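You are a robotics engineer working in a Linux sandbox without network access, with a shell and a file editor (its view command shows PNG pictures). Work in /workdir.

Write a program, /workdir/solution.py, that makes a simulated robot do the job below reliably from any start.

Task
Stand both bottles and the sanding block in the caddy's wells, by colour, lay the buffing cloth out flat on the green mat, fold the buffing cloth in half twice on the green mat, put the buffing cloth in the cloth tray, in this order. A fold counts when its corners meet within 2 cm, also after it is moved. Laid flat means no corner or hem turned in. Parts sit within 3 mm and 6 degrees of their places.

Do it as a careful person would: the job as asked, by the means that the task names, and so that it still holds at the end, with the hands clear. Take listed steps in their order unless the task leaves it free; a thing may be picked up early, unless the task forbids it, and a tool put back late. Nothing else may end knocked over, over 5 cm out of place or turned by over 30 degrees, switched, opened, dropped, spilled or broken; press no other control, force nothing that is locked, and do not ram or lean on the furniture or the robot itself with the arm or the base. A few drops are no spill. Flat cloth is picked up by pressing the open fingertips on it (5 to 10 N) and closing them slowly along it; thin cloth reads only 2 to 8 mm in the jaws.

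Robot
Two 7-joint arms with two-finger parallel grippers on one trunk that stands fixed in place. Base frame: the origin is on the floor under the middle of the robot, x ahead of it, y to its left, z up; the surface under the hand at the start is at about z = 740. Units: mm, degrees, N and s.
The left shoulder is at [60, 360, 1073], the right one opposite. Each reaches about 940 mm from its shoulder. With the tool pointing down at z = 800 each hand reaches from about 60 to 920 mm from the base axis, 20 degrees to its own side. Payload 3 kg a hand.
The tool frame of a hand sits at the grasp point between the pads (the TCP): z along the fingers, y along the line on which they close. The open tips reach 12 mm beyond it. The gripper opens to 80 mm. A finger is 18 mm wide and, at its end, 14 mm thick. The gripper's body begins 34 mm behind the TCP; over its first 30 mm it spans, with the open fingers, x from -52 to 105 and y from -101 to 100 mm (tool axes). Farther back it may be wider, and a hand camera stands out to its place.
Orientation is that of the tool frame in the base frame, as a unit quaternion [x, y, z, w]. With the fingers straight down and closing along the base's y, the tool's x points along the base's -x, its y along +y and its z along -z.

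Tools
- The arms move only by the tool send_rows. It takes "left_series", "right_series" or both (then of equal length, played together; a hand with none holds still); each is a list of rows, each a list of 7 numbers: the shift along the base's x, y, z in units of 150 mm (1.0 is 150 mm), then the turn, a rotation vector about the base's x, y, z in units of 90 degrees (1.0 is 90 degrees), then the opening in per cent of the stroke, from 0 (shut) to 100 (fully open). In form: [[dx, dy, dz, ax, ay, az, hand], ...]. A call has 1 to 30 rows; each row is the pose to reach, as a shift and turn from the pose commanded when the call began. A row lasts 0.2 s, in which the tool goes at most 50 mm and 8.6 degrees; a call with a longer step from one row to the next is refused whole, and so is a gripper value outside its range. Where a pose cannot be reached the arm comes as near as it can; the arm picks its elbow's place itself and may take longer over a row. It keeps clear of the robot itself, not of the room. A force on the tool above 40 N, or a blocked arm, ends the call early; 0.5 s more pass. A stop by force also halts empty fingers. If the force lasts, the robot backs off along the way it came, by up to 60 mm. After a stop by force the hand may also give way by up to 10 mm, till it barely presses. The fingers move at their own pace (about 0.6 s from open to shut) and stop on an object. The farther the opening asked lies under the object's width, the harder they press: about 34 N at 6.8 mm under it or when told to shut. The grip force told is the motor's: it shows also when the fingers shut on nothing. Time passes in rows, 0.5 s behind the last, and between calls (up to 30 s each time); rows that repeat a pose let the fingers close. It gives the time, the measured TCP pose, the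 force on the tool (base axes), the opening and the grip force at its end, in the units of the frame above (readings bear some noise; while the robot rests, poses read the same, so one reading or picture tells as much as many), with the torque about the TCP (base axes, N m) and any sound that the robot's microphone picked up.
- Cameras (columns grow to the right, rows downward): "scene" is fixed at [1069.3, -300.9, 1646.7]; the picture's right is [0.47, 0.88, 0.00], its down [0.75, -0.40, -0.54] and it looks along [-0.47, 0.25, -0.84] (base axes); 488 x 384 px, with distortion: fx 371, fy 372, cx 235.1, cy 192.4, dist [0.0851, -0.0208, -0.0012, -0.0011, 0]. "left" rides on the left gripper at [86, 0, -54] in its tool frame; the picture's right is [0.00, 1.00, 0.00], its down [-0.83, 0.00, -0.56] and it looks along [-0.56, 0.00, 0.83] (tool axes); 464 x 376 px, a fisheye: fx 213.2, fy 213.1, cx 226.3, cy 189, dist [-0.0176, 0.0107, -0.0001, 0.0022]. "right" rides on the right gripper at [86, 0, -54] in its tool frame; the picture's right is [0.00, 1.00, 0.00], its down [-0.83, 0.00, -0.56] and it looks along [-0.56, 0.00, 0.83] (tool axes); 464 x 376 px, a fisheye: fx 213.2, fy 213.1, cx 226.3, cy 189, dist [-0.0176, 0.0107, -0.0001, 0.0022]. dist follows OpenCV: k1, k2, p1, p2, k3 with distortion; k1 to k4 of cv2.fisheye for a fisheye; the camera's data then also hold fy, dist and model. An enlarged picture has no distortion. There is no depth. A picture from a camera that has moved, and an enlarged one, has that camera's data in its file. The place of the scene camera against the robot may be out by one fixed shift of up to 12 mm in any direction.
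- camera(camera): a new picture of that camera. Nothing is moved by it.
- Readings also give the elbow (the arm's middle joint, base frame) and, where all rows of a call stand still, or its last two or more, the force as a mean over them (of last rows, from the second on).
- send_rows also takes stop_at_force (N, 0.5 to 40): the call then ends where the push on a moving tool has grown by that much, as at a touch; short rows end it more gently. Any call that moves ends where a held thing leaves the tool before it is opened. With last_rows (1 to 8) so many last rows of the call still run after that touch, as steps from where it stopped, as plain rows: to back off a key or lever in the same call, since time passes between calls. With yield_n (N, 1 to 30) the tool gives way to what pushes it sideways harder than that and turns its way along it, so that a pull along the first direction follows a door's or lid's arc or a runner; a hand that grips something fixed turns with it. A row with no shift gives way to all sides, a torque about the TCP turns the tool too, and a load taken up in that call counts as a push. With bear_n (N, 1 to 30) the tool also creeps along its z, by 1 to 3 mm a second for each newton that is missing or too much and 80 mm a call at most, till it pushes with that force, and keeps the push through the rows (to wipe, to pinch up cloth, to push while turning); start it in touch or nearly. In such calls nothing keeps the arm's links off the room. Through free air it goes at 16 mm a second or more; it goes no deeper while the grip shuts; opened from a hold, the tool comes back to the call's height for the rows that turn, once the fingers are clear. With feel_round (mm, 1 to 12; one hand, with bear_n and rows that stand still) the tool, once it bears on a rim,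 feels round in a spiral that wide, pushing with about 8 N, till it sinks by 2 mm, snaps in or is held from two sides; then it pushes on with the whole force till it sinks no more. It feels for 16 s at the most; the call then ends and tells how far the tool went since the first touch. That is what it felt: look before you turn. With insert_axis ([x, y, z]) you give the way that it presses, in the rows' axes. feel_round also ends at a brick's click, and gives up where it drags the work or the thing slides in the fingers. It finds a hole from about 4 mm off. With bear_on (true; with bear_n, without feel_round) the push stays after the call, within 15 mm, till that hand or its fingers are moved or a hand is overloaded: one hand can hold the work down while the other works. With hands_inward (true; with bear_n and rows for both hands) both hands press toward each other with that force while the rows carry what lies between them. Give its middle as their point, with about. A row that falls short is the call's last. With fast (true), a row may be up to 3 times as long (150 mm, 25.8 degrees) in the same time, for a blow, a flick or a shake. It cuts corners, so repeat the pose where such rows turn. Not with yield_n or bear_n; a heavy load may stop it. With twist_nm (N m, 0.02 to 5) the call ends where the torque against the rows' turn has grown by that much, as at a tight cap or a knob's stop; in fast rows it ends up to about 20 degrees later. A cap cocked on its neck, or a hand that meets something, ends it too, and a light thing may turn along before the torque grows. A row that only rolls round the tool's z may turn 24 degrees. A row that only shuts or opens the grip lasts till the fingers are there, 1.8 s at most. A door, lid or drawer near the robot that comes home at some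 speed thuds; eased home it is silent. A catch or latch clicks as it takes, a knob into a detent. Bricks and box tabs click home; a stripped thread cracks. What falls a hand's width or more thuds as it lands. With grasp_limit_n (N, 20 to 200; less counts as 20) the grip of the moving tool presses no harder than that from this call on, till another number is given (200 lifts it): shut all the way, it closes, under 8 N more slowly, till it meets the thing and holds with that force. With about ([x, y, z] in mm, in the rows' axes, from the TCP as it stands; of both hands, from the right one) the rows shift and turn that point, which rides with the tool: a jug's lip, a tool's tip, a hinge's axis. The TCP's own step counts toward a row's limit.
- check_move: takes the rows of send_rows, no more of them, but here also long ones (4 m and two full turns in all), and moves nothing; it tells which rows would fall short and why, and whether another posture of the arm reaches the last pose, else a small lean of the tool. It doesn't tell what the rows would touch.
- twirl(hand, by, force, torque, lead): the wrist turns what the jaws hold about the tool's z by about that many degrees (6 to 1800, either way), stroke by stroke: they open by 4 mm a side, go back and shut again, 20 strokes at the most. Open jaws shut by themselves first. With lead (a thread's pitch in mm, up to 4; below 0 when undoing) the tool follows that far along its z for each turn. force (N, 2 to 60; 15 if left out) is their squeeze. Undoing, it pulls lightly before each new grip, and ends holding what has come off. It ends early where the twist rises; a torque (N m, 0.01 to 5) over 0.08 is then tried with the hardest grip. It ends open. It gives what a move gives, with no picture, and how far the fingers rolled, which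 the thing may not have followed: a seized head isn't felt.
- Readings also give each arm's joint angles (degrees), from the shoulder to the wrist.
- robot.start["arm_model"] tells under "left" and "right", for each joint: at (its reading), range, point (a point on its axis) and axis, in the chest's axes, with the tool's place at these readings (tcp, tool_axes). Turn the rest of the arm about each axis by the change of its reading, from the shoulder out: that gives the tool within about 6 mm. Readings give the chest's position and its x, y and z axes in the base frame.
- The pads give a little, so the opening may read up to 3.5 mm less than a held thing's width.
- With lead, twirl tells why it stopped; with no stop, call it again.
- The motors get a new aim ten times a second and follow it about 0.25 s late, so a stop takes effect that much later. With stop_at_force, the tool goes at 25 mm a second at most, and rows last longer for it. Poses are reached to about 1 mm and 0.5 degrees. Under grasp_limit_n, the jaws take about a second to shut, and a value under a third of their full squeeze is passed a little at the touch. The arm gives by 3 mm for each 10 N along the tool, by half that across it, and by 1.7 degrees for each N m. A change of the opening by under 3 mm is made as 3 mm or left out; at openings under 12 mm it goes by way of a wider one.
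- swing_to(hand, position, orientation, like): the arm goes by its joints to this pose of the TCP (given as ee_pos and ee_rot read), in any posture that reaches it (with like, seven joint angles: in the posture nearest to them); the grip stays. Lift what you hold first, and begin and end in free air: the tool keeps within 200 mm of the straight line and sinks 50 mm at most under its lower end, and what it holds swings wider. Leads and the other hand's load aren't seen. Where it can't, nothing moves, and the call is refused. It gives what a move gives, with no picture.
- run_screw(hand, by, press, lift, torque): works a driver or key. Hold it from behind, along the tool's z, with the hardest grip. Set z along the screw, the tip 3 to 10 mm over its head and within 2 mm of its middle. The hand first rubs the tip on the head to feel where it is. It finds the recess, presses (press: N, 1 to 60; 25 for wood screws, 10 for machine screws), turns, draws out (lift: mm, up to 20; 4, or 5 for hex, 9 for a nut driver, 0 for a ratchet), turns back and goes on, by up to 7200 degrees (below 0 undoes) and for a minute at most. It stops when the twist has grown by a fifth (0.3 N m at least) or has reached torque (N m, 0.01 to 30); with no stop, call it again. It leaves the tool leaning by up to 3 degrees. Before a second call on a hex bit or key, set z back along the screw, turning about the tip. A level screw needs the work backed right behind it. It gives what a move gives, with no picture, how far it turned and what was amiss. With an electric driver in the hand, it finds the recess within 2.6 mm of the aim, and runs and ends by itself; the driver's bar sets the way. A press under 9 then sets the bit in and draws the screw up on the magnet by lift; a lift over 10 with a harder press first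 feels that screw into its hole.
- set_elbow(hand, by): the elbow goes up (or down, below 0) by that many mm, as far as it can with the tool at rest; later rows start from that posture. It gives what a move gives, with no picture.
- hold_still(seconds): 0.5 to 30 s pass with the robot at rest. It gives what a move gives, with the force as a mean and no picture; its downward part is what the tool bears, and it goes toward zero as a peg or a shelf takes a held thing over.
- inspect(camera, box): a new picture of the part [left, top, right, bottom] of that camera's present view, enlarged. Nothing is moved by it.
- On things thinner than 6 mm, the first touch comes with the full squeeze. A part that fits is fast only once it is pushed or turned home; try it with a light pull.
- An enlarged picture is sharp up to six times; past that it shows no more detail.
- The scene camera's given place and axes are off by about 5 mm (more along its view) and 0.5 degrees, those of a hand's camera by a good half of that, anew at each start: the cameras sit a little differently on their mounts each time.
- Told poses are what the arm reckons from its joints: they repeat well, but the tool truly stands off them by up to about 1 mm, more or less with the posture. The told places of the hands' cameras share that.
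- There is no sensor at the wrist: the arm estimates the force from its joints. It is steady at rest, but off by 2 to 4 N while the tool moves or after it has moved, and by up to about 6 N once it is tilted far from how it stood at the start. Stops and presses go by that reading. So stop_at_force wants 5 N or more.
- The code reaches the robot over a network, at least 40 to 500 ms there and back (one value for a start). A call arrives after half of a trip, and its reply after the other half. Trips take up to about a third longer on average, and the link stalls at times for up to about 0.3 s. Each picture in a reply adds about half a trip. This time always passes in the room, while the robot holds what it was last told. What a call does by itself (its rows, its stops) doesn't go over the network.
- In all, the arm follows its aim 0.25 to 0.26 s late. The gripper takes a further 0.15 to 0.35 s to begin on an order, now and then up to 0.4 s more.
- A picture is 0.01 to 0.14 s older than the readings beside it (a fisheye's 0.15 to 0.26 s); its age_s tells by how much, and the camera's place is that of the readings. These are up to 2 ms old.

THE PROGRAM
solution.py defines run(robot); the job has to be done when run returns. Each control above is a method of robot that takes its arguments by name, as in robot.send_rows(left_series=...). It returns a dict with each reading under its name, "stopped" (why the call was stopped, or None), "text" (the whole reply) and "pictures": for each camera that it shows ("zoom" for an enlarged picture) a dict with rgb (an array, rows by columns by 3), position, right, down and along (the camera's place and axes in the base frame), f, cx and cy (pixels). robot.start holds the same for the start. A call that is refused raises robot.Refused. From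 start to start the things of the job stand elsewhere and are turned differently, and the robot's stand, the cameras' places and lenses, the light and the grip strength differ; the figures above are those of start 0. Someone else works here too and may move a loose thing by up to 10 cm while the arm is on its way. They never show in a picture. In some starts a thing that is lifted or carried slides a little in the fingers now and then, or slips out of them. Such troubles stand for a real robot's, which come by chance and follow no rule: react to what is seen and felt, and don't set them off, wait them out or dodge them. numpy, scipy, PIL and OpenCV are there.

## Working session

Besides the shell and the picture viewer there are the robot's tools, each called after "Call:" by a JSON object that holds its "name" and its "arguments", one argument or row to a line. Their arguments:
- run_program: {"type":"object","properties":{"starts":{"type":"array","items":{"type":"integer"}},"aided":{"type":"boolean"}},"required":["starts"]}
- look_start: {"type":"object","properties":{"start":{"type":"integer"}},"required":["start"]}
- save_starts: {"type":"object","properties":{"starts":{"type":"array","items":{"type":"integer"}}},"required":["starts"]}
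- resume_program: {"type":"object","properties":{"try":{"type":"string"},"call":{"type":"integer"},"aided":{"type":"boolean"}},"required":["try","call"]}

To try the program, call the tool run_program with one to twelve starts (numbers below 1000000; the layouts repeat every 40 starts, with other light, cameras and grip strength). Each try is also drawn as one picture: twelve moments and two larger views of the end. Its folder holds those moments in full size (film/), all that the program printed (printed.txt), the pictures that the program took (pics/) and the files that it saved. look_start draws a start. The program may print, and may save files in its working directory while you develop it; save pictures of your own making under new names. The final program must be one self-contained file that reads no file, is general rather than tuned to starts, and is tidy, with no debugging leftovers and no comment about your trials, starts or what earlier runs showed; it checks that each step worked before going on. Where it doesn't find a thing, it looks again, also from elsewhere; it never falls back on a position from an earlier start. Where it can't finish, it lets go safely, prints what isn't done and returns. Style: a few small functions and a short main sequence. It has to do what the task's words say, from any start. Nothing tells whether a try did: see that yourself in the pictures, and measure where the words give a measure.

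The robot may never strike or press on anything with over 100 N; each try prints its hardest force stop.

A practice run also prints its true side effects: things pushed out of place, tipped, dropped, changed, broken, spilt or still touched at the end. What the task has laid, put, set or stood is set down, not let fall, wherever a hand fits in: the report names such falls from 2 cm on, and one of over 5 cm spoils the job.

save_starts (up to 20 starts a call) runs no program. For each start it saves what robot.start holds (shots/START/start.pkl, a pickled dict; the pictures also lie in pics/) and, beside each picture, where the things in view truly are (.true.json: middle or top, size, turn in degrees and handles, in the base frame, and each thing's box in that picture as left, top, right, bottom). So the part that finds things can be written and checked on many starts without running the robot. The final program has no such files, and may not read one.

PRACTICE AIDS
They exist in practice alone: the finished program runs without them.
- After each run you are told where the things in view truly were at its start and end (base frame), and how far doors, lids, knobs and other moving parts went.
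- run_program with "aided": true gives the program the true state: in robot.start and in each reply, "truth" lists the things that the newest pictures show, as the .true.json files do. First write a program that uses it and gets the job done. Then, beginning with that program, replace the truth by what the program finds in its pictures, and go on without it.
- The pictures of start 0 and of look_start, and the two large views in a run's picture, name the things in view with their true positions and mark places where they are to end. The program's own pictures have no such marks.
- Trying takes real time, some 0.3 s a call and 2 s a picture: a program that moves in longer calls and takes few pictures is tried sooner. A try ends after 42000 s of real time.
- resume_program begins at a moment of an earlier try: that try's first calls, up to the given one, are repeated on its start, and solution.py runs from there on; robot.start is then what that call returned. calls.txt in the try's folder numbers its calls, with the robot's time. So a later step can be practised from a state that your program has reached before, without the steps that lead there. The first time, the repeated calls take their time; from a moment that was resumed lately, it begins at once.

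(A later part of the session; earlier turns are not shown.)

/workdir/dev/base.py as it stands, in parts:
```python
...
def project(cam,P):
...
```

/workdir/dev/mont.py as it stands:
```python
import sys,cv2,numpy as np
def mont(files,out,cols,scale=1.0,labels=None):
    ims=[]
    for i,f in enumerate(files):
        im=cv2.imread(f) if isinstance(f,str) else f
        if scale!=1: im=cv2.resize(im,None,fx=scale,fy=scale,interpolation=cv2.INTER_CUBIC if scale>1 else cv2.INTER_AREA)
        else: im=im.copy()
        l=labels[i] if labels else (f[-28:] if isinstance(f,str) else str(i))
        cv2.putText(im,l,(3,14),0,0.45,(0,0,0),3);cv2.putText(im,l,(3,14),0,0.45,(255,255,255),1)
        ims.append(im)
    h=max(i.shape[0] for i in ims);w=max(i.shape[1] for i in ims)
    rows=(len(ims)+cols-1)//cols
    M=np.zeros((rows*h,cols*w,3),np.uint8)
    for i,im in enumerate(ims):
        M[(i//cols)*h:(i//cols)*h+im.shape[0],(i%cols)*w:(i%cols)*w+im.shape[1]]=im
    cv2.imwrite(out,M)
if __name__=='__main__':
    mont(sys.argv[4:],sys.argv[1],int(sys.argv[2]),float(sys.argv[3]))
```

Call:
{"name": "run_program", "arguments": {
  "starts": [0,1,2,3,10,19],
  "aided": true
}}

```text
start 0: the program ran to its end; ended at 114 s after 52 calls; force stops 0; side effects: none; picture: runs/005_start0/film.png
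truly, at the start (base frame, mm): polish bottle middle [852.0, -316.0, 790.0], turned -155.0 degrees; sealant bottle middle [525.0, -319.0, 786.0], turned 58.0 degrees; sanding block middle [676.0, -437.0, 763.0], turned -91.0 degrees; buffing cloth middle [568.0, 45.0, 763.0], its own corners [[608.0, -19.0, 743.0], [663.0, 52.0, 767.0], [519.0, 28.0, 743.0], [504.0, -41.0, 753.0]], 22% lying open; green mat top [609.0, -15.0, 742.0], turned 90.0 degrees; cloth tray top [691.0, 353.0, 744.0], turned 73.0 degrees; polishing caddy middle [680.0, -285.0, 754.0], turned -180.0 degrees; red plug middle [583.0, -530.0, 746.0], turned 90.0 degrees; right lamp cluster middle [485.0, -601.0, 804.0], turned 90.0 degrees; red plug middle [583.0, -580.0, 746.0], turned 90.0 degrees; red test lead middle [702.0, -555.0, 742.0]; cloth tray middle [691.0, 353.0, 752.0], turned 73.0 degrees; blue plug middle [583.0, -630.0, 746.0], turned 90.0 degrees; blue plug middle [583.0, -680.0, 746.0], turned 90.0 degrees
truly, at the end (base frame, mm): polish bottle middle [852.0, -316.0, 790.0], turned -155.0 degrees; sealant bottle middle [525.0, -319.0, 786.0], turned 58.0 degrees; sanding block middle [676.0, -437.0, 763.0], turned -91.0 degrees; buffing cloth middle [523.0, -10.0, 749.0], its own corners [[575.0, -16.0, 746.0], [348.0, -16.0, 753.0], [589.0, 6.0, 758.0], [698.0, -18.0, 755.0]], 58% lying open; green mat top [609.0, -15.0, 742.0], turned 90.0 degrees; cloth tray top [691.0, 353.0, 744.0], turned 73.0 degrees
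L 313.0
b_laid cloth [[467, -89, 743], [671, 78, 746], [667, 10, 765], [505, 1, 747]] 0.4
pinch [('right', 2.5, 756.5, 6.4)]
off target right [ 729.  -15. 1170.  116.   -0.   -0.    0.] [ 719.  -10. 1154.  116.    0.   -0.    0.]
h0 cloth [[773, -21, 896], [720, -12, 1152], [751, 9, 910], [621, 6, 789]] 0.18
hang rel [[56.0, 13.0, -260.0], [1.0, -2.0, -2.0], [23.0, 27.0, -246.0], [-38.0, 4.0, -374.0]] held 1 yaw 115.73420828003816
l0 cloth [[526, 30, 743], [331, -28, 741], [565, -35, 743], [716, -80, 743]] 0.51
pinch [('right', 5.7, 755.6, 9.9)]
off target right [ 729.  -15. 1170.   79.    0.    0.    0.] [ 724.  -21. 1157.   79.    0.    0.    0.]
h1 cloth [[777, -20, 916], [682, -1, 769], [802, -55, 912], [725, -21, 1144]] 0.17
hang rel [[32.0, 3.0, -241.0], [-30.0, 19.0, -389.0], [52.0, -7.0, -249.0], [0.0, -0.0, -13.0]] held 3 yaw 79.12701736705819
l1 cloth [[567, -50, 743], [687, 5, 743], [542, -42, 743], [336, -29, 741]] 0.45
pinch [('right', 6.3, 755.5, 10.0)]
off target right [ 729.  -15. 1170.   97.   -0.   -0.    0.] [ 722.  -15. 1155.   96.   -0.    0.    0.]
h2 cloth [[781, -3, 917], [723, -15, 1143], [784, -7, 909], [697, -29, 776]] 0.16
hang rel [[49.0, 13.0, -239.0], [1.0, 1.0, -12.0], [54.0, 7.0, -246.0], [-8.0, -23.0, -380.0]] held 1 yaw 96.64728453874696
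l2 cloth [[575, -16, 746], [348, -16, 753], [589, 6, 758], [698, -18, 755]] 0.58
real 203.08398056030273

start 1: the program ran to its end; ended at 122 s after 54 calls; force stops 0; side effects: none; picture: runs/005_start1/film.png
truly, at the start (base frame, mm): polish bottle middle [469.0, 362.0, 790.0], turned 165.0 degrees; sealant bottle middle [713.0, 391.0, 786.0], turned 54.0 degrees; sanding block middle [623.0, 385.0, 763.0], turned 14.0 degrees; buffing cloth middle [671.0, 64.0, 763.0], its own corners [[608.0, 93.0, 746.0], [598.0, 2.0, 760.0], [724.0, 95.0, 743.0], [688.0, 166.0, 743.0]], 23% lying open; green mat top [676.0, 40.0, 742.0], turned -90.0 degrees; cloth tray top [654.0, -304.0, 744.0], turned -99.0 degrees; blue test lead middle [590.0, 681.0, 742.0]; cloth tray middle [654.0, -304.0, 752.0], turned -99.0 degrees; red test lead middle [590.0, 581.0, 742.0]
truly, at the end (base frame, mm): polish bottle middle [469.0, 362.0, 790.0], turned 165.0 degrees; sealant bottle middle [713.0, 391.0, 786.0], turned 54.0 degrees; sanding block middle [623.0, 385.0, 763.0], turned 14.0 degrees; buffing cloth middle [662.0, 37.0, 759.0], its own corners [[607.0, 53.0, 750.0], [799.0, 22.0, 743.0], [595.0, 54.0, 743.0], [755.0, 87.0, 745.0]], 26% lying open; green mat top [676.0, 40.0, 742.0], turned -90.0 degrees; cloth tray top [654.0, -304.0, 744.0], turned -99.0 degrees; polishing caddy middle [608.0, 310.0, 754.0], turned 0.0 degrees
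off target left [ 796.   40. 1080.    0.    0.    0.    0.] [ 778.   44. 1040.    0.   -0.    0.    0.]
L 247.0
off target left [524.  40. 780.   0.  -0.   0.   0.] [ 786.   43. 1014.    0.    0.   -0.    0.]
b_laid cloth [[654, 19, 773], [722, 24, 743], [850, 37, 743], [769, 64, 743]] 0.23
pinch [('left', 6.5, 758.9, 7.2)]
off target left [ 796.   40. 1170.  -82.    0.   -0.    0.] [ 746.   36. 1122.  -82.   -0.    0.    0.]
h0 cloth [[748, 16, 1131], [762, -10, 881], [729, 53, 743], [679, 6, 848]] 0.11
hang rel [[2.0, -20.0, 9.0], [58.0, -18.0, -241.0], [-25.0, 24.0, -379.0], [-3.0, -60.0, -282.0]] held 0 yaw -82.29639023760589
off target left [ 417.   40.  775. -212.    0.    0.    0.] [ 747.   35. 1123. -212.    0.   -0.    0.]
l0 cloth [[697, 97, 743], [719, -52, 743], [741, 75, 743], [707, 64, 743]] 0.22
pinch [('left', 2.5, 761.6, 0.2)]
off target left [ 796.   40. 1170.  -23.    0.    0.    0.] [ 743.   10. 1101.  -23.    0.   -0.    0.]
h1 cloth [[718, 39, 954], [737, -25, 983], [796, 44, 846], [721, 10, 846]] 0.13
hang rel [[-22.0, 35.0, -146.0], [-4.0, -32.0, -119.0], [54.0, 51.0, -251.0], [-13.0, 16.0, -255.0]] held 1 yaw -22.732275701688664
off target left [ 541.   40.  775. -156.    0.    0.    0.] [ 780.   34. 1023. -156.    0.   -0.    0.]
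l1 cloth [[826, 10, 743], [762, 88, 748], [768, -24, 743], [805, 27, 743]] 0.22
pinch [('left', 10.0, 759.7, 9.1)]
off target left [ 796.   40. 1170.    6.    0.   -0.    0.] [ 754.   21. 1089.    6.    0.   -0.    0.]
h2 cloth [[782, -3, 1037], [729, 51, 889], [754, 8, 1060], [730, -18, 918]] 0.13
hang rel [[27.0, -24.0, -52.0], [-22.0, 25.0, -200.0], [-0.0, -13.0, -29.0], [-21.0, -45.0, -169.0]] held 2 yaw 5.844945336049804
l2 cloth [[607, 53, 750], [799, 22, 743], [595, 54, 743], [755, 87, 745]] 0.26
real 237.0889573097229

start 2: the program ran to its end; ended at 126 s after 53 calls; force stops 0; side effects: none; picture: runs/005_start2/film.png
truly, at the start (base frame, mm): polish bottle middle [721.0, -370.0, 790.0], turned 135.0 degrees; sealant bottle middle [567.0, -362.0, 786.0], turned -12.0 degrees; sanding block middle [612.0, -292.0, 763.0], turned 175.0 degrees; buffing cloth middle [644.0, 59.0, 766.0], its own corners [[698.0, 51.0, 743.0], [709.0, 137.0, 757.0], [622.0, 4.0, 762.0], [640.0, -50.0, 743.0]], 21% lying open; green mat top [634.0, 75.0, 742.0], turned 92.0 degrees; cloth tray top [601.0, 428.0, 744.0], turned 91.0 degrees; right lamp cluster middle [525.0, -514.0, 804.0], turned 92.0 degrees; red plug middle [621.0, -441.0, 746.0], turned 92.0 degrees; cloth tray middle [601.0, 428.0, 752.0], turned 91.0 degrees; polishing caddy middle [711.0, -193.0, 754.0], turned -178.0 degrees; red plug middle [622.0, -491.0, 746.0], turned 92.0 degrees; blue plug middle [623.0, -541.0, 746.0], turned 92.0 degrees; red test lead middle [740.0, -463.0, 742.0]
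truly, at the end (base frame, mm): polish bottle middle [721.0, -370.0, 790.0], turned 135.0 degrees; sealant bottle middle [567.0, -362.0, 786.0], turned -12.0 degrees; sanding block middle [612.0, -292.0, 763.0], turned 175.0 degrees; buffing cloth middle [543.0, 61.0, 752.0], its own corners [[366.0, 90.0, 756.0], [602.0, 80.0, 743.0], [725.0, 31.0, 743.0], [607.0, 108.0, 759.0]], 36% lying open; green mat top [634.0, 75.0, 742.0], turned 92.0 degrees; cloth tray top [601.0, 428.0, 744.0], turned 91.0 degrees; right lamp cluster middle [525.0, -514.0, 804.0], turned 92.0 degrees
L 337.0
b_laid cloth [[647, 22, 774], [616, 106, 746], [426, 38, 750], [577, 111, 756]] 0.31
pinch [('left', 1.6, 756.9, 4.8)]
off target left [ 754.   75. 1170. -115.   -0.   -0.    0.] [ 746.   74. 1161. -115.   -0.   -0.    0.]
h0 cloth [[762, 87, 1170], [776, 120, 913], [697, 67, 952], [739, 147, 916]] 0.13
hang rel [[15.0, 14.0, 10.0], [26.0, 43.0, -249.0], [-50.0, 9.0, -209.0], [-3.0, 71.0, -246.0]] held 0 yaw -115.00485687735949
l0 cloth [[450, 89, 768], [704, 43, 743], [727, 66, 768], [698, 29, 743]] 0.32
pinch [('left', 4.7, 758.8, 6.6)]
off target left [ 754.   75. 1170.  -95.   -0.   -0.    0.] [ 748.   76. 1161.  -95.   -0.   -0.    0.]
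h1 cloth [[704, 28, 913], [802, 98, 1014], [756, 68, 1132], [726, 37, 892]] 0.14
hang rel [[-44.0, -42.0, -250.0], [51.0, 26.0, -147.0], [9.0, -8.0, -29.0], [-21.0, -36.0, -269.0]] held 2 yaw -95.19039919831812
l1 cloth [[743, 136, 743], [627, 3, 747], [503, 106, 743], [711, 149, 747]] 0.34
pinch [('left', 2.3, 756.5, 4.6)]
off target left [ 754.   75. 1170.  -72.   -0.   -0.    0.] [ 748.   77. 1160.  -72.   -0.    0.    0.]
h2 cloth [[746, 86, 1146], [716, 98, 883], [731, 53, 777], [810, 19, 917]] 0.12
hang rel [[-2.0, 9.0, -14.0], [-12.0, 27.0, -276.0], [-7.0, -16.0, -384.0], [40.0, -80.0, -240.0]] held 0 yaw -71.76822633428795
l2 cloth [[366, 90, 756], [602, 80, 743], [725, 31, 743], [607, 108, 759]] 0.36
real 248.38523769378662

start 3: the program ran to its end; ended at 119 s after 53 calls; force stops 0; side effects: none; picture: runs/005_start3/film.png
truly, at the start (base frame, mm): polish bottle middle [803.0, -377.0, 790.0], turned 156.0 degrees; sealant bottle middle [525.0, -371.0, 786.0], turned -92.0 degrees; sanding block middle [627.0, -382.0, 763.0], turned -106.0 degrees; buffing cloth middle [662.0, -13.0, 762.0], its own corners [[716.0, -37.0, 743.0], [752.0, 25.0, 758.0], [599.0, -42.0, 743.0], [603.0, -103.0, 747.0]], 23% lying open; green mat top [650.0, -18.0, 742.0], turned 93.0 degrees; cloth tray top [747.0, 351.0, 744.0], turned 92.0 degrees; wiring chart middle [407.0, -824.0, 930.0], turned 93.0 degrees; right lamp cluster middle [559.0, -609.0, 804.0], turned 93.0 degrees; breakout box middle [562.0, -815.0, 786.0], turned 93.0 degrees; cloth tray middle [747.0, 351.0, 752.0], turned 92.0 degrees
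truly, at the end (base frame, mm): polish bottle middle [803.0, -377.0, 790.0], turned 156.0 degrees; sealant bottle middle [525.0, -371.0, 786.0], turned -92.0 degrees; sanding block middle [627.0, -382.0, 763.0], turned -106.0 degrees; buffing cloth middle [756.0, -1.0, 761.0], its own corners [[636.0, 31.0, 758.0], [766.0, 49.0, 745.0], [900.0, 58.0, 741.0], [807.0, 12.0, 743.0]], 26% lying open; green mat top [650.0, -18.0, 742.0], turned 93.0 degrees; cloth tray top [747.0, 351.0, 744.0], turned 92.0 degrees
off target right [ 770.  -18. 1080.    0.    0.    0.    0.] [ 762.  -18. 1058.    0.    0.    0.    0.]
L 283.0
b_laid cloth [[502, 78, 744], [685, 9, 743], [633, -57, 743], [584, -80, 767]] 0.28
pinch [('right', 2.3, 755.5, 4.8)]
off target right [ 770.  -18. 1170.   99.   -0.    0.    0.] [ 733.  -13. 1130.  100.    0.    0.    0.]
h0 cloth [[796, -22, 880], [734, -14, 1119], [756, -91, 870], [669, 4, 744]] 0.16
hang rel [[39.0, 51.0, -259.0], [0.0, -1.0, -11.0], [-21.0, -13.0, -264.0], [-15.0, -4.0, -387.0]] held 1 yaw 99.49362947374854
off target right [383. -18. 775. 235.   0.   0.   0.] [ 732.  -13. 1131.  235.    0.    0.    0.]
l0 cloth [[657, -60, 744], [693, 30, 764], [778, 2, 746], [734, -40, 743]] 0.2
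pinch [('right', 6.3, 757.7, 3.8)]
off target right [ 770.  -18. 1170.  118.    0.    0.    0.] [ 737.  -25. 1133.  118.    0.   -0.    0.]
h1 cloth [[714, -24, 1103], [723, 27, 1085], [676, 20, 875], [748, -41, 859]] 0.13
hang rel [[-23.0, 1.0, -30.0], [-13.0, 50.0, -48.0], [-54.0, 47.0, -259.0], [17.0, -16.0, -274.0]] held 0 yaw 117.89567856746292
l1 cloth [[487, -11, 743], [518, 30, 754], [745, 47, 746], [712, -9, 747]] 0.44
pinch [('right', 1.7, 755.3, 5.6)]
off target right [ 770.  -18. 1170.  118.    0.    0.    0.] [ 734.   -0. 1109.  118.   -0.   -0.    0.]
h2 cloth [[632, 30, 743], [792, 24, 857], [737, -7, 1112], [793, 25, 838]] 0.16
hang rel [[-102.0, 30.0, -366.0], [64.0, 31.0, -250.0], [3.0, -7.0, 3.0], [66.0, 29.0, -269.0]] held 2 yaw 118.40657216721476
off target right [404. -18. 775. 118.  -0.  -0.   0.] [ 735.   -2. 1109.  118.   -0.   -0.    0.]
l2 cloth [[636, 31, 758], [766, 49, 745], [900, 58, 741], [807, 12, 743]] 0.26
real 206.06868410110474

start 10: the program ran to its end; ended at 119 s after 52 calls; force stops 0; side effects: none; picture: runs/005_start10/film.png
truly, at the start (base frame, mm): polish bottle middle [723.0, -358.0, 790.0], turned -23.0 degrees; sealant bottle middle [512.0, -224.0, 786.0], turned -68.0 degrees; sanding block middle [518.0, -330.0, 763.0], turned 68.0 degrees; buffing cloth middle [532.0, 72.0, 763.0], its own corners [[583.0, 62.0, 743.0], [606.0, 138.0, 762.0], [506.0, 39.0, 754.0], [528.0, -27.0, 746.0]], 21% lying open; green mat top [627.0, 96.0, 742.0], turned 87.0 degrees; cloth tray top [695.0, 418.0, 744.0], turned 85.0 degrees; polishing caddy middle [680.0, -178.0, 754.0], turned 177.0 degrees; red plug middle [568.0, -417.0, 746.0], turned 87.0 degrees; right lamp cluster middle [466.0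, -481.0, 804.0], turned 87.0 degrees; red plug middle [565.0, -467.0, 746.0], turned 87.0 degrees; red test lead middle [685.0, -449.0, 742.0]; blue plug middle [562.0, -517.0, 746.0], turned 87.0 degrees; cloth tray middle [695.0, 418.0, 752.0], turned 85.0 degrees; blue test lead middle [679.0, -549.0, 742.0]; blue plug middle [559.0, -566.0, 746.0], turned 87.0 degrees; green plug middle [556.0, -616.0, 746.0], turned 87.0 degrees
truly, at the end (base frame, mm): polish bottle middle [723.0, -358.0, 790.0], turned -23.0 degrees; sealant bottle middle [512.0, -224.0, 786.0], turned -68.0 degrees; sanding block middle [518.0, -330.0, 763.0], turned 68.0 degrees; buffing cloth middle [526.0, 96.0, 751.0], its own corners [[501.0, 43.0, 743.0], [420.0, 102.0, 754.0], [627.0, 153.0, 772.0], [675.0, 112.0, 762.0]], 33% lying open; green mat top [627.0, 96.0, 742.0], turned 87.0 degrees; cloth tray top [695.0, 418.0, 744.0], turned 85.0 degrees; right lamp cluster middle [466.0, -481.0, 804.0], turned 87.0 degrees
L 211.0
b_laid cloth [[575, 46, 747], [685, 162, 743], [627, 57, 743], [591, 97, 752]] 0.25
pinch [('left', 1.9, 755.6, 6.0)]
h0 cloth [[776, 116, 948], [739, 128, 1182], [781, 121, 898], [728, 74, 791]] 0.16
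hang rel [[37.0, 13.0, -219.0], [-9.0, 30.0, 16.0], [43.0, 5.0, -265.0], [-4.0, -22.0, -377.0]] held 1 yaw -63.44012022482528
l0 cloth [[529, 157, 743], [333, 73, 743], [569, 76, 743], [737, 60, 743]] 0.7
pinch [('left', 2.4, 755.5, 8.9)]
h1 cloth [[784, 116, 924], [706, 99, 776], [790, 89, 917], [747, 96, 1153]] 0.15
hang rel [[36.0, 9.0, -240.0], [-53.0, 3.0, -387.0], [47.0, 0.0, -246.0], [0.0, -1.0, -12.0]] held 3 yaw -96.32370148699768
l1 cloth [[559, 85, 750], [688, 135, 743], [521, 68, 747], [348, 92, 743]] 0.29
pinch [('left', 2.7, 756.4, 7.8)]
h2 cloth [[706, 82, 981], [747, 100, 1153], [777, 151, 890], [747, 166, 818]] 0.11
hang rel [[-39.0, -17.0, -185.0], [1.0, 3.0, -13.0], [42.0, 53.0, -275.0], [11.0, 64.0, -348.0]] held 1 yaw -84.89420370565652
l2 cloth [[501, 43, 743], [420, 102, 754], [627, 153, 772], [675, 112, 762]] 0.33
real 222.3096959590912

start 19: the program ran to its end; ended at 107 s after 52 calls; force stops 0; side effects: none; picture: runs/005_start19/film.png
truly, at the start (base frame, mm): polish bottle middle [782.0, -337.0, 790.0], turned -44.0 degrees; sealant bottle middle [570.0, -417.0, 786.0], turned 25.0 degrees; sanding block middle [668.0, -325.0, 763.0], turned -177.0 degrees; buffing cloth middle [602.0, 72.0, 761.0], its own corners [[646.0, 25.0, 743.0], [697.0, 83.0, 753.0], [543.0, 54.0, 743.0], [544.0, -17.0, 744.0]], 23% lying open; green mat top [613.0, 19.0, 742.0], turned 89.0 degrees; cloth tray top [669.0, 390.0, 744.0], turned 82.0 degrees; cloth tray middle [669.0, 390.0, 752.0], turned 82.0 degrees; polishing caddy middle [678.0, -252.0, 754.0], turned 179.0 degrees; right lamp cluster middle [476.0, -564.0, 804.0], turned 89.0 degrees; red plug middle [575.0, -496.0, 746.0], turned 89.0 degrees
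truly, at the end (base frame, mm): polish bottle middle [782.0, -337.0, 790.0], turned -44.0 degrees; sealant bottle middle [570.0, -417.0, 786.0], turned 25.0 degrees; sanding block middle [668.0, -325.0, 763.0], turned -177.0 degrees; buffing cloth middle [511.0, 26.0, 756.0], its own corners [[525.0, 94.0, 743.0], [349.0, 18.0, 758.0], [571.0, -18.0, 743.0], [682.0, 30.0, 743.0]], 41% lying open; green mat top [613.0, 19.0, 742.0], turned 89.0 degrees; cloth tray top [669.0, 390.0, 744.0], turned 82.0 degrees
L 260.0
b_laid cloth [[555, 53, 773], [651, 83, 750], [537, -11, 745], [520, 19, 756]] 0.3
pinch [('left', 2.7, 755.6, 7.7)]
off target left [ 733.   19. 1170.  -69.   -0.   -0.    0.] [ 724.   24. 1159.  -69.   -0.    0.    0.]
h0 cloth [[675, -18, 911], [723, 29, 1158], [773, 56, 913], [713, 10, 770]] 0.14
hang rel [[-36.0, -44.0, -251.0], [-2.0, 4.0, -1.0], [32.0, 18.0, -250.0], [-14.0, 6.0, -390.0]] held 1 yaw -69.22361273582621
l0 cloth [[553, 53, 743], [330, 12, 776], [581, 15, 759], [664, -94, 743]] 0.43
pinch [('left', 1.9, 756.4, 7.0)]
off target left [ 733.   19. 1170. -120.   -0.    0.    0.] [ 720.   11. 1152. -120.   -0.    0.    0.]
h1 cloth [[781, -31, 883], [662, 32, 759], [794, -27, 890], [720, 10, 1139]] 0.17
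hang rel [[54.0, -20.0, -272.0], [-52.0, 37.0, -392.0], [58.0, -52.0, -262.0], [0.0, -1.0, -14.0]] held 3 yaw -120.25435790800833
l1 cloth [[575, -65, 743], [686, 48, 745], [587, -5, 743], [336, 11, 745]] 0.39
pinch [('left', 2.7, 755.7, 8.7)]
off target left [ 733.   19. 1170.  -80.   -0.   -0.    0.] [ 725.   23. 1156.  -80.   -0.    0.    0.]
h2 cloth [[768, 43, 917], [726, 23, 1150], [691, -2, 912], [710, 22, 781]] 0.16
hang rel [[46.0, 2.0, -238.0], [1.0, 0.0, -6.0], [-36.0, -35.0, -244.0], [-43.0, 12.0, -376.0]] held 1 yaw -79.7726006596354
l2 cloth [[525, 94, 743], [349, 18, 758], [571, -18, 743], [682, 30, 743]] 0.41
real 190.36195039749146
```

```bash
cd /workdir; ls runs
```

```text
002_start0
003_start0
003_start1
003_start2
003_start3
004_start0
005_start0
005_start1
005_start10
005_start19
005_start2
005_start3
```

```bash
cd /workdir/runs; python3 ../dev/mont.py ../dev/m1.png 7 0.6 005_start{0,2,10,19}/{b_laid,h0,l0,h1,l1,h2,l2}.png
```

```text
(no output)
```

View /workdir/dev/m1.png

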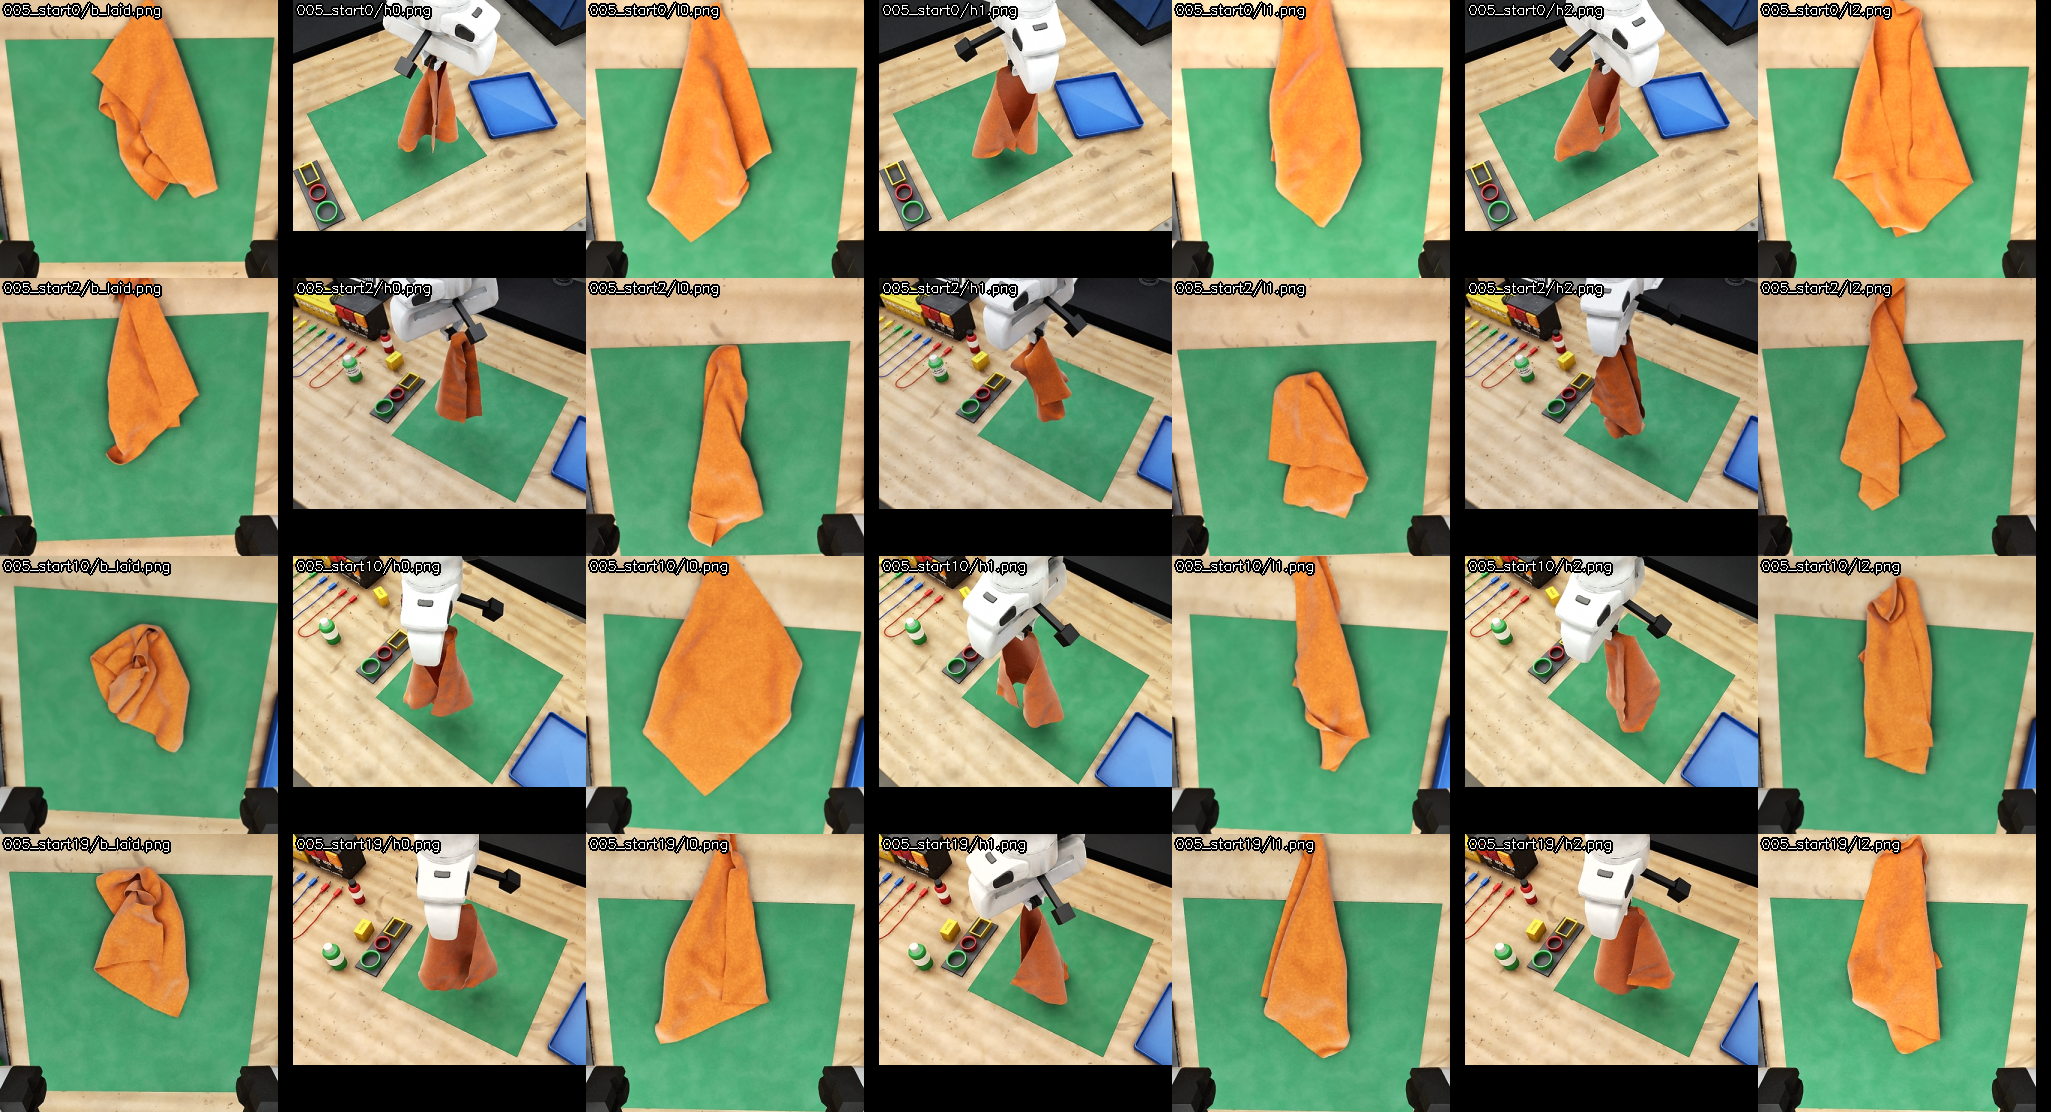

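```bash
cd /workdir; cat > dev/col.py <<'E'
import sys;sys.path.insert(0,'dev')
from base import *
from mont import mont
def ortho(cam,c,half,z=743,res=1.0):
    g=np.arange(-half,half,res); X,Y=np.meshgrid(c[0]+g,c[1]+g)
    uv=project(cam,np.stack([X.ravel(),Y.ravel(),np.full(X.size,z)],1)).astype(np.float32).reshape(*X.shape,2)
    return cv2.remap(cam['rgb'],uv,None,cv2.INTER_LINEAR)
for s in range(20):
    d=pickle.load(open(f'shots/{s}/start.pkl','rb')); o=[]
    for c in ['scene','left','right']:
        T=json.load(open(f'shots/{s}/pics/000_{c}.true.json'))['things']
        cam=d['pictures'][c]; hsv=cv2.cvtColor(cam['rgb'],cv2.COLOR_RGB2HSV_FULL).astype(float)*[360/256,1/2.55,1/2.55]
        T0=json.load(open(f'shots/{s}/pics/000_scene.true.json'))['things']
        cl=[t for t in T0 if t['name']=='buffing cloth'][0];m=[t for t in T0 if t['name']=='green mat'][0]
        def samp(c0,r,z):
            P=np.c_[np.random.uniform(-r,r,(300,2))+c0[:2],np.full(300,z)];uv=project(cam,P).round().astype(int)
            ok=(uv[:,0]>=0)&(uv[:,1]>=0)&(uv[:,0]<hsv.shape[1])&(uv[:,1]<hsv.shape[0])
            if ok.sum()<20: return None
            v=hsv[uv[ok,1],uv[ok,0]]; return v
        v=samp(np.array(cl['centre']),30,770); w=samp(np.array(m['top'])+[-260,0,0],50,740)
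        if v is not None: o.append(f"{c[0]} cl h{np.percentile(v[:,0],50):.0f} s{np.percentile(v[:,1],10):.0f}-{np.percentile(v[:,1],50):.0f} v{np.median(v[:,2]):.0f}")
        if w is not None: o.append(f"wd h{np.median(w[:,0]):.0f} s{np.median(w[:,1]):.0f}-{np.percentile(w[:,1],97):.0f} v{np.median(w[:,2]):.0f}|")
    print(s,' '.join(o))
E
python3 dev/col.py
```

```text
0 s cl h21 s61-74 v77 wd h38 s33-39 v90| l cl h21 s64-72 v79 r cl h20 s69-80 v87 wd h35 s36-100 v88|
1 s cl h21 s55-74 v73 wd h35 s34-39 v76| l cl h22 s54-68 v84 wd h37 s36-42 v84| r cl h25 s58-72 v86 wd h37 s24-32 v82|
2 s cl h22 s57-73 v79 wd h37 s33-40 v80| l cl h21 s60-71 v90 wd h32 s32-37 v89| r cl h28 s65-76 v91 wd h38 s29-36 v84|
3 s cl h24 s51-69 v94 wd h38 s35-41 v100| l cl h22 s43-69 v88 wd h35 s25-31 v92| r cl h21 s54-83 v86 wd h37 s36-42 v98|
4 s cl h20 s51-72 v75 wd h34 s35-40 v83| l cl h25 s50-69 v98 wd h35 s33-40 v88| r cl h21 s55-78 v75 wd h34 s30-36 v80|
5 s cl h24 s55-73 v93 wd h32 s45-51 v91| l cl h21 s60-75 v84 wd h35 s32-38 v93| r cl h22 s57-70 v85 wd h35 s36-42 v87|
6 s cl h21 s61-80 v73 wd h31 s38-45 v76| l cl h22 s38-63 v83 wd h34 s31-39 v79| r cl h22 s53-69 v82 wd h31 s23-29 v81|
7 s cl h22 s64-76 v87 wd h35 s42-48 v88| l cl h20 s56-77 v67 wd h37 s33-39 v76| r cl h20 s67-84 v81 wd h35 s40-45 v90|
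8 s cl h22 s55-75 v85 wd h37 s25-33 v91| l cl h22 s43-62 v84 wd h35 s28-35 v82| r cl h20 s13-47 v11 wd h35 s27-33 v89|
9 s cl h20 s57-74 v72 wd h38 s28-36 v87| l cl h18 s50-67 v89 wd h49 s27-37 v100| r cl h18 s60-78 v68 wd h31 s31-37 v96|
10 s cl h20 s61-81 v62 wd h60 s4-20 v84| l cl h21 s53-77 v78 r cl h18 s70-85 v67 wd h0 s0-100 v0|
11 s cl h20 s61-79 v78 wd h32 s34-100 v86| l cl h20 s56-76 v70 wd h35 s28-36 v85| r cl h18 s48-80 v68
12 s cl h22 s56-70 v77 wd h34 s36-41 v82| l cl h22 s54-74 v75 wd h34 s39-47 v77| r cl h18 s50-79 v74 wd h35 s30-36 v99|
13 s cl h18 s47-69 v60 wd h37 s33-39 v91| l cl h22 s46-64 v77 wd h38 s21-27 v80| r cl h20 s64-78 v83 wd h37 s32-100 v1|
14 s cl h21 s58-67 v92 wd h35 s38-45 v91| l cl h21 s73-82 v78 wd h35 s28-35 v80| r cl h22 s60-75 v89 wd h0 s0-100 v0|
15 s cl h22 s40-71 v84 wd h37 s33-38 v87| l cl h22 s41-73 v86 wd h34 s33-39 v90| r cl h22 s67-84 v86 wd h38 s35-42 v96|
16 s cl h22 s51-73 v92 wd h39 s26-35 v100| l cl h27 s48-60 v96 wd h38 s29-37 v94| r cl h20 s62-76 v64 wd h35 s23-27 v91|
17 s cl h21 s61-80 v87 wd h34 s32-39 v89| l cl h21 s51-67 v84 wd h34 s33-40 v81| r cl h20 s66-78 v67 wd h34 s31-37 v89|
18 s cl h20 s47-79 v77 wd h35 s39-45 v83| l cl h20 s47-68 v64 wd h39 s26-52 v77| r cl h18 s56-81 v80 wd h32 s33-100 v1|
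19 s cl h21 s51-73 v77 wd h35 s38-45 v88| l cl h21 s54-69 v80 r cl h22 s73-82 v75 wd h37 s33-41 v79|
```

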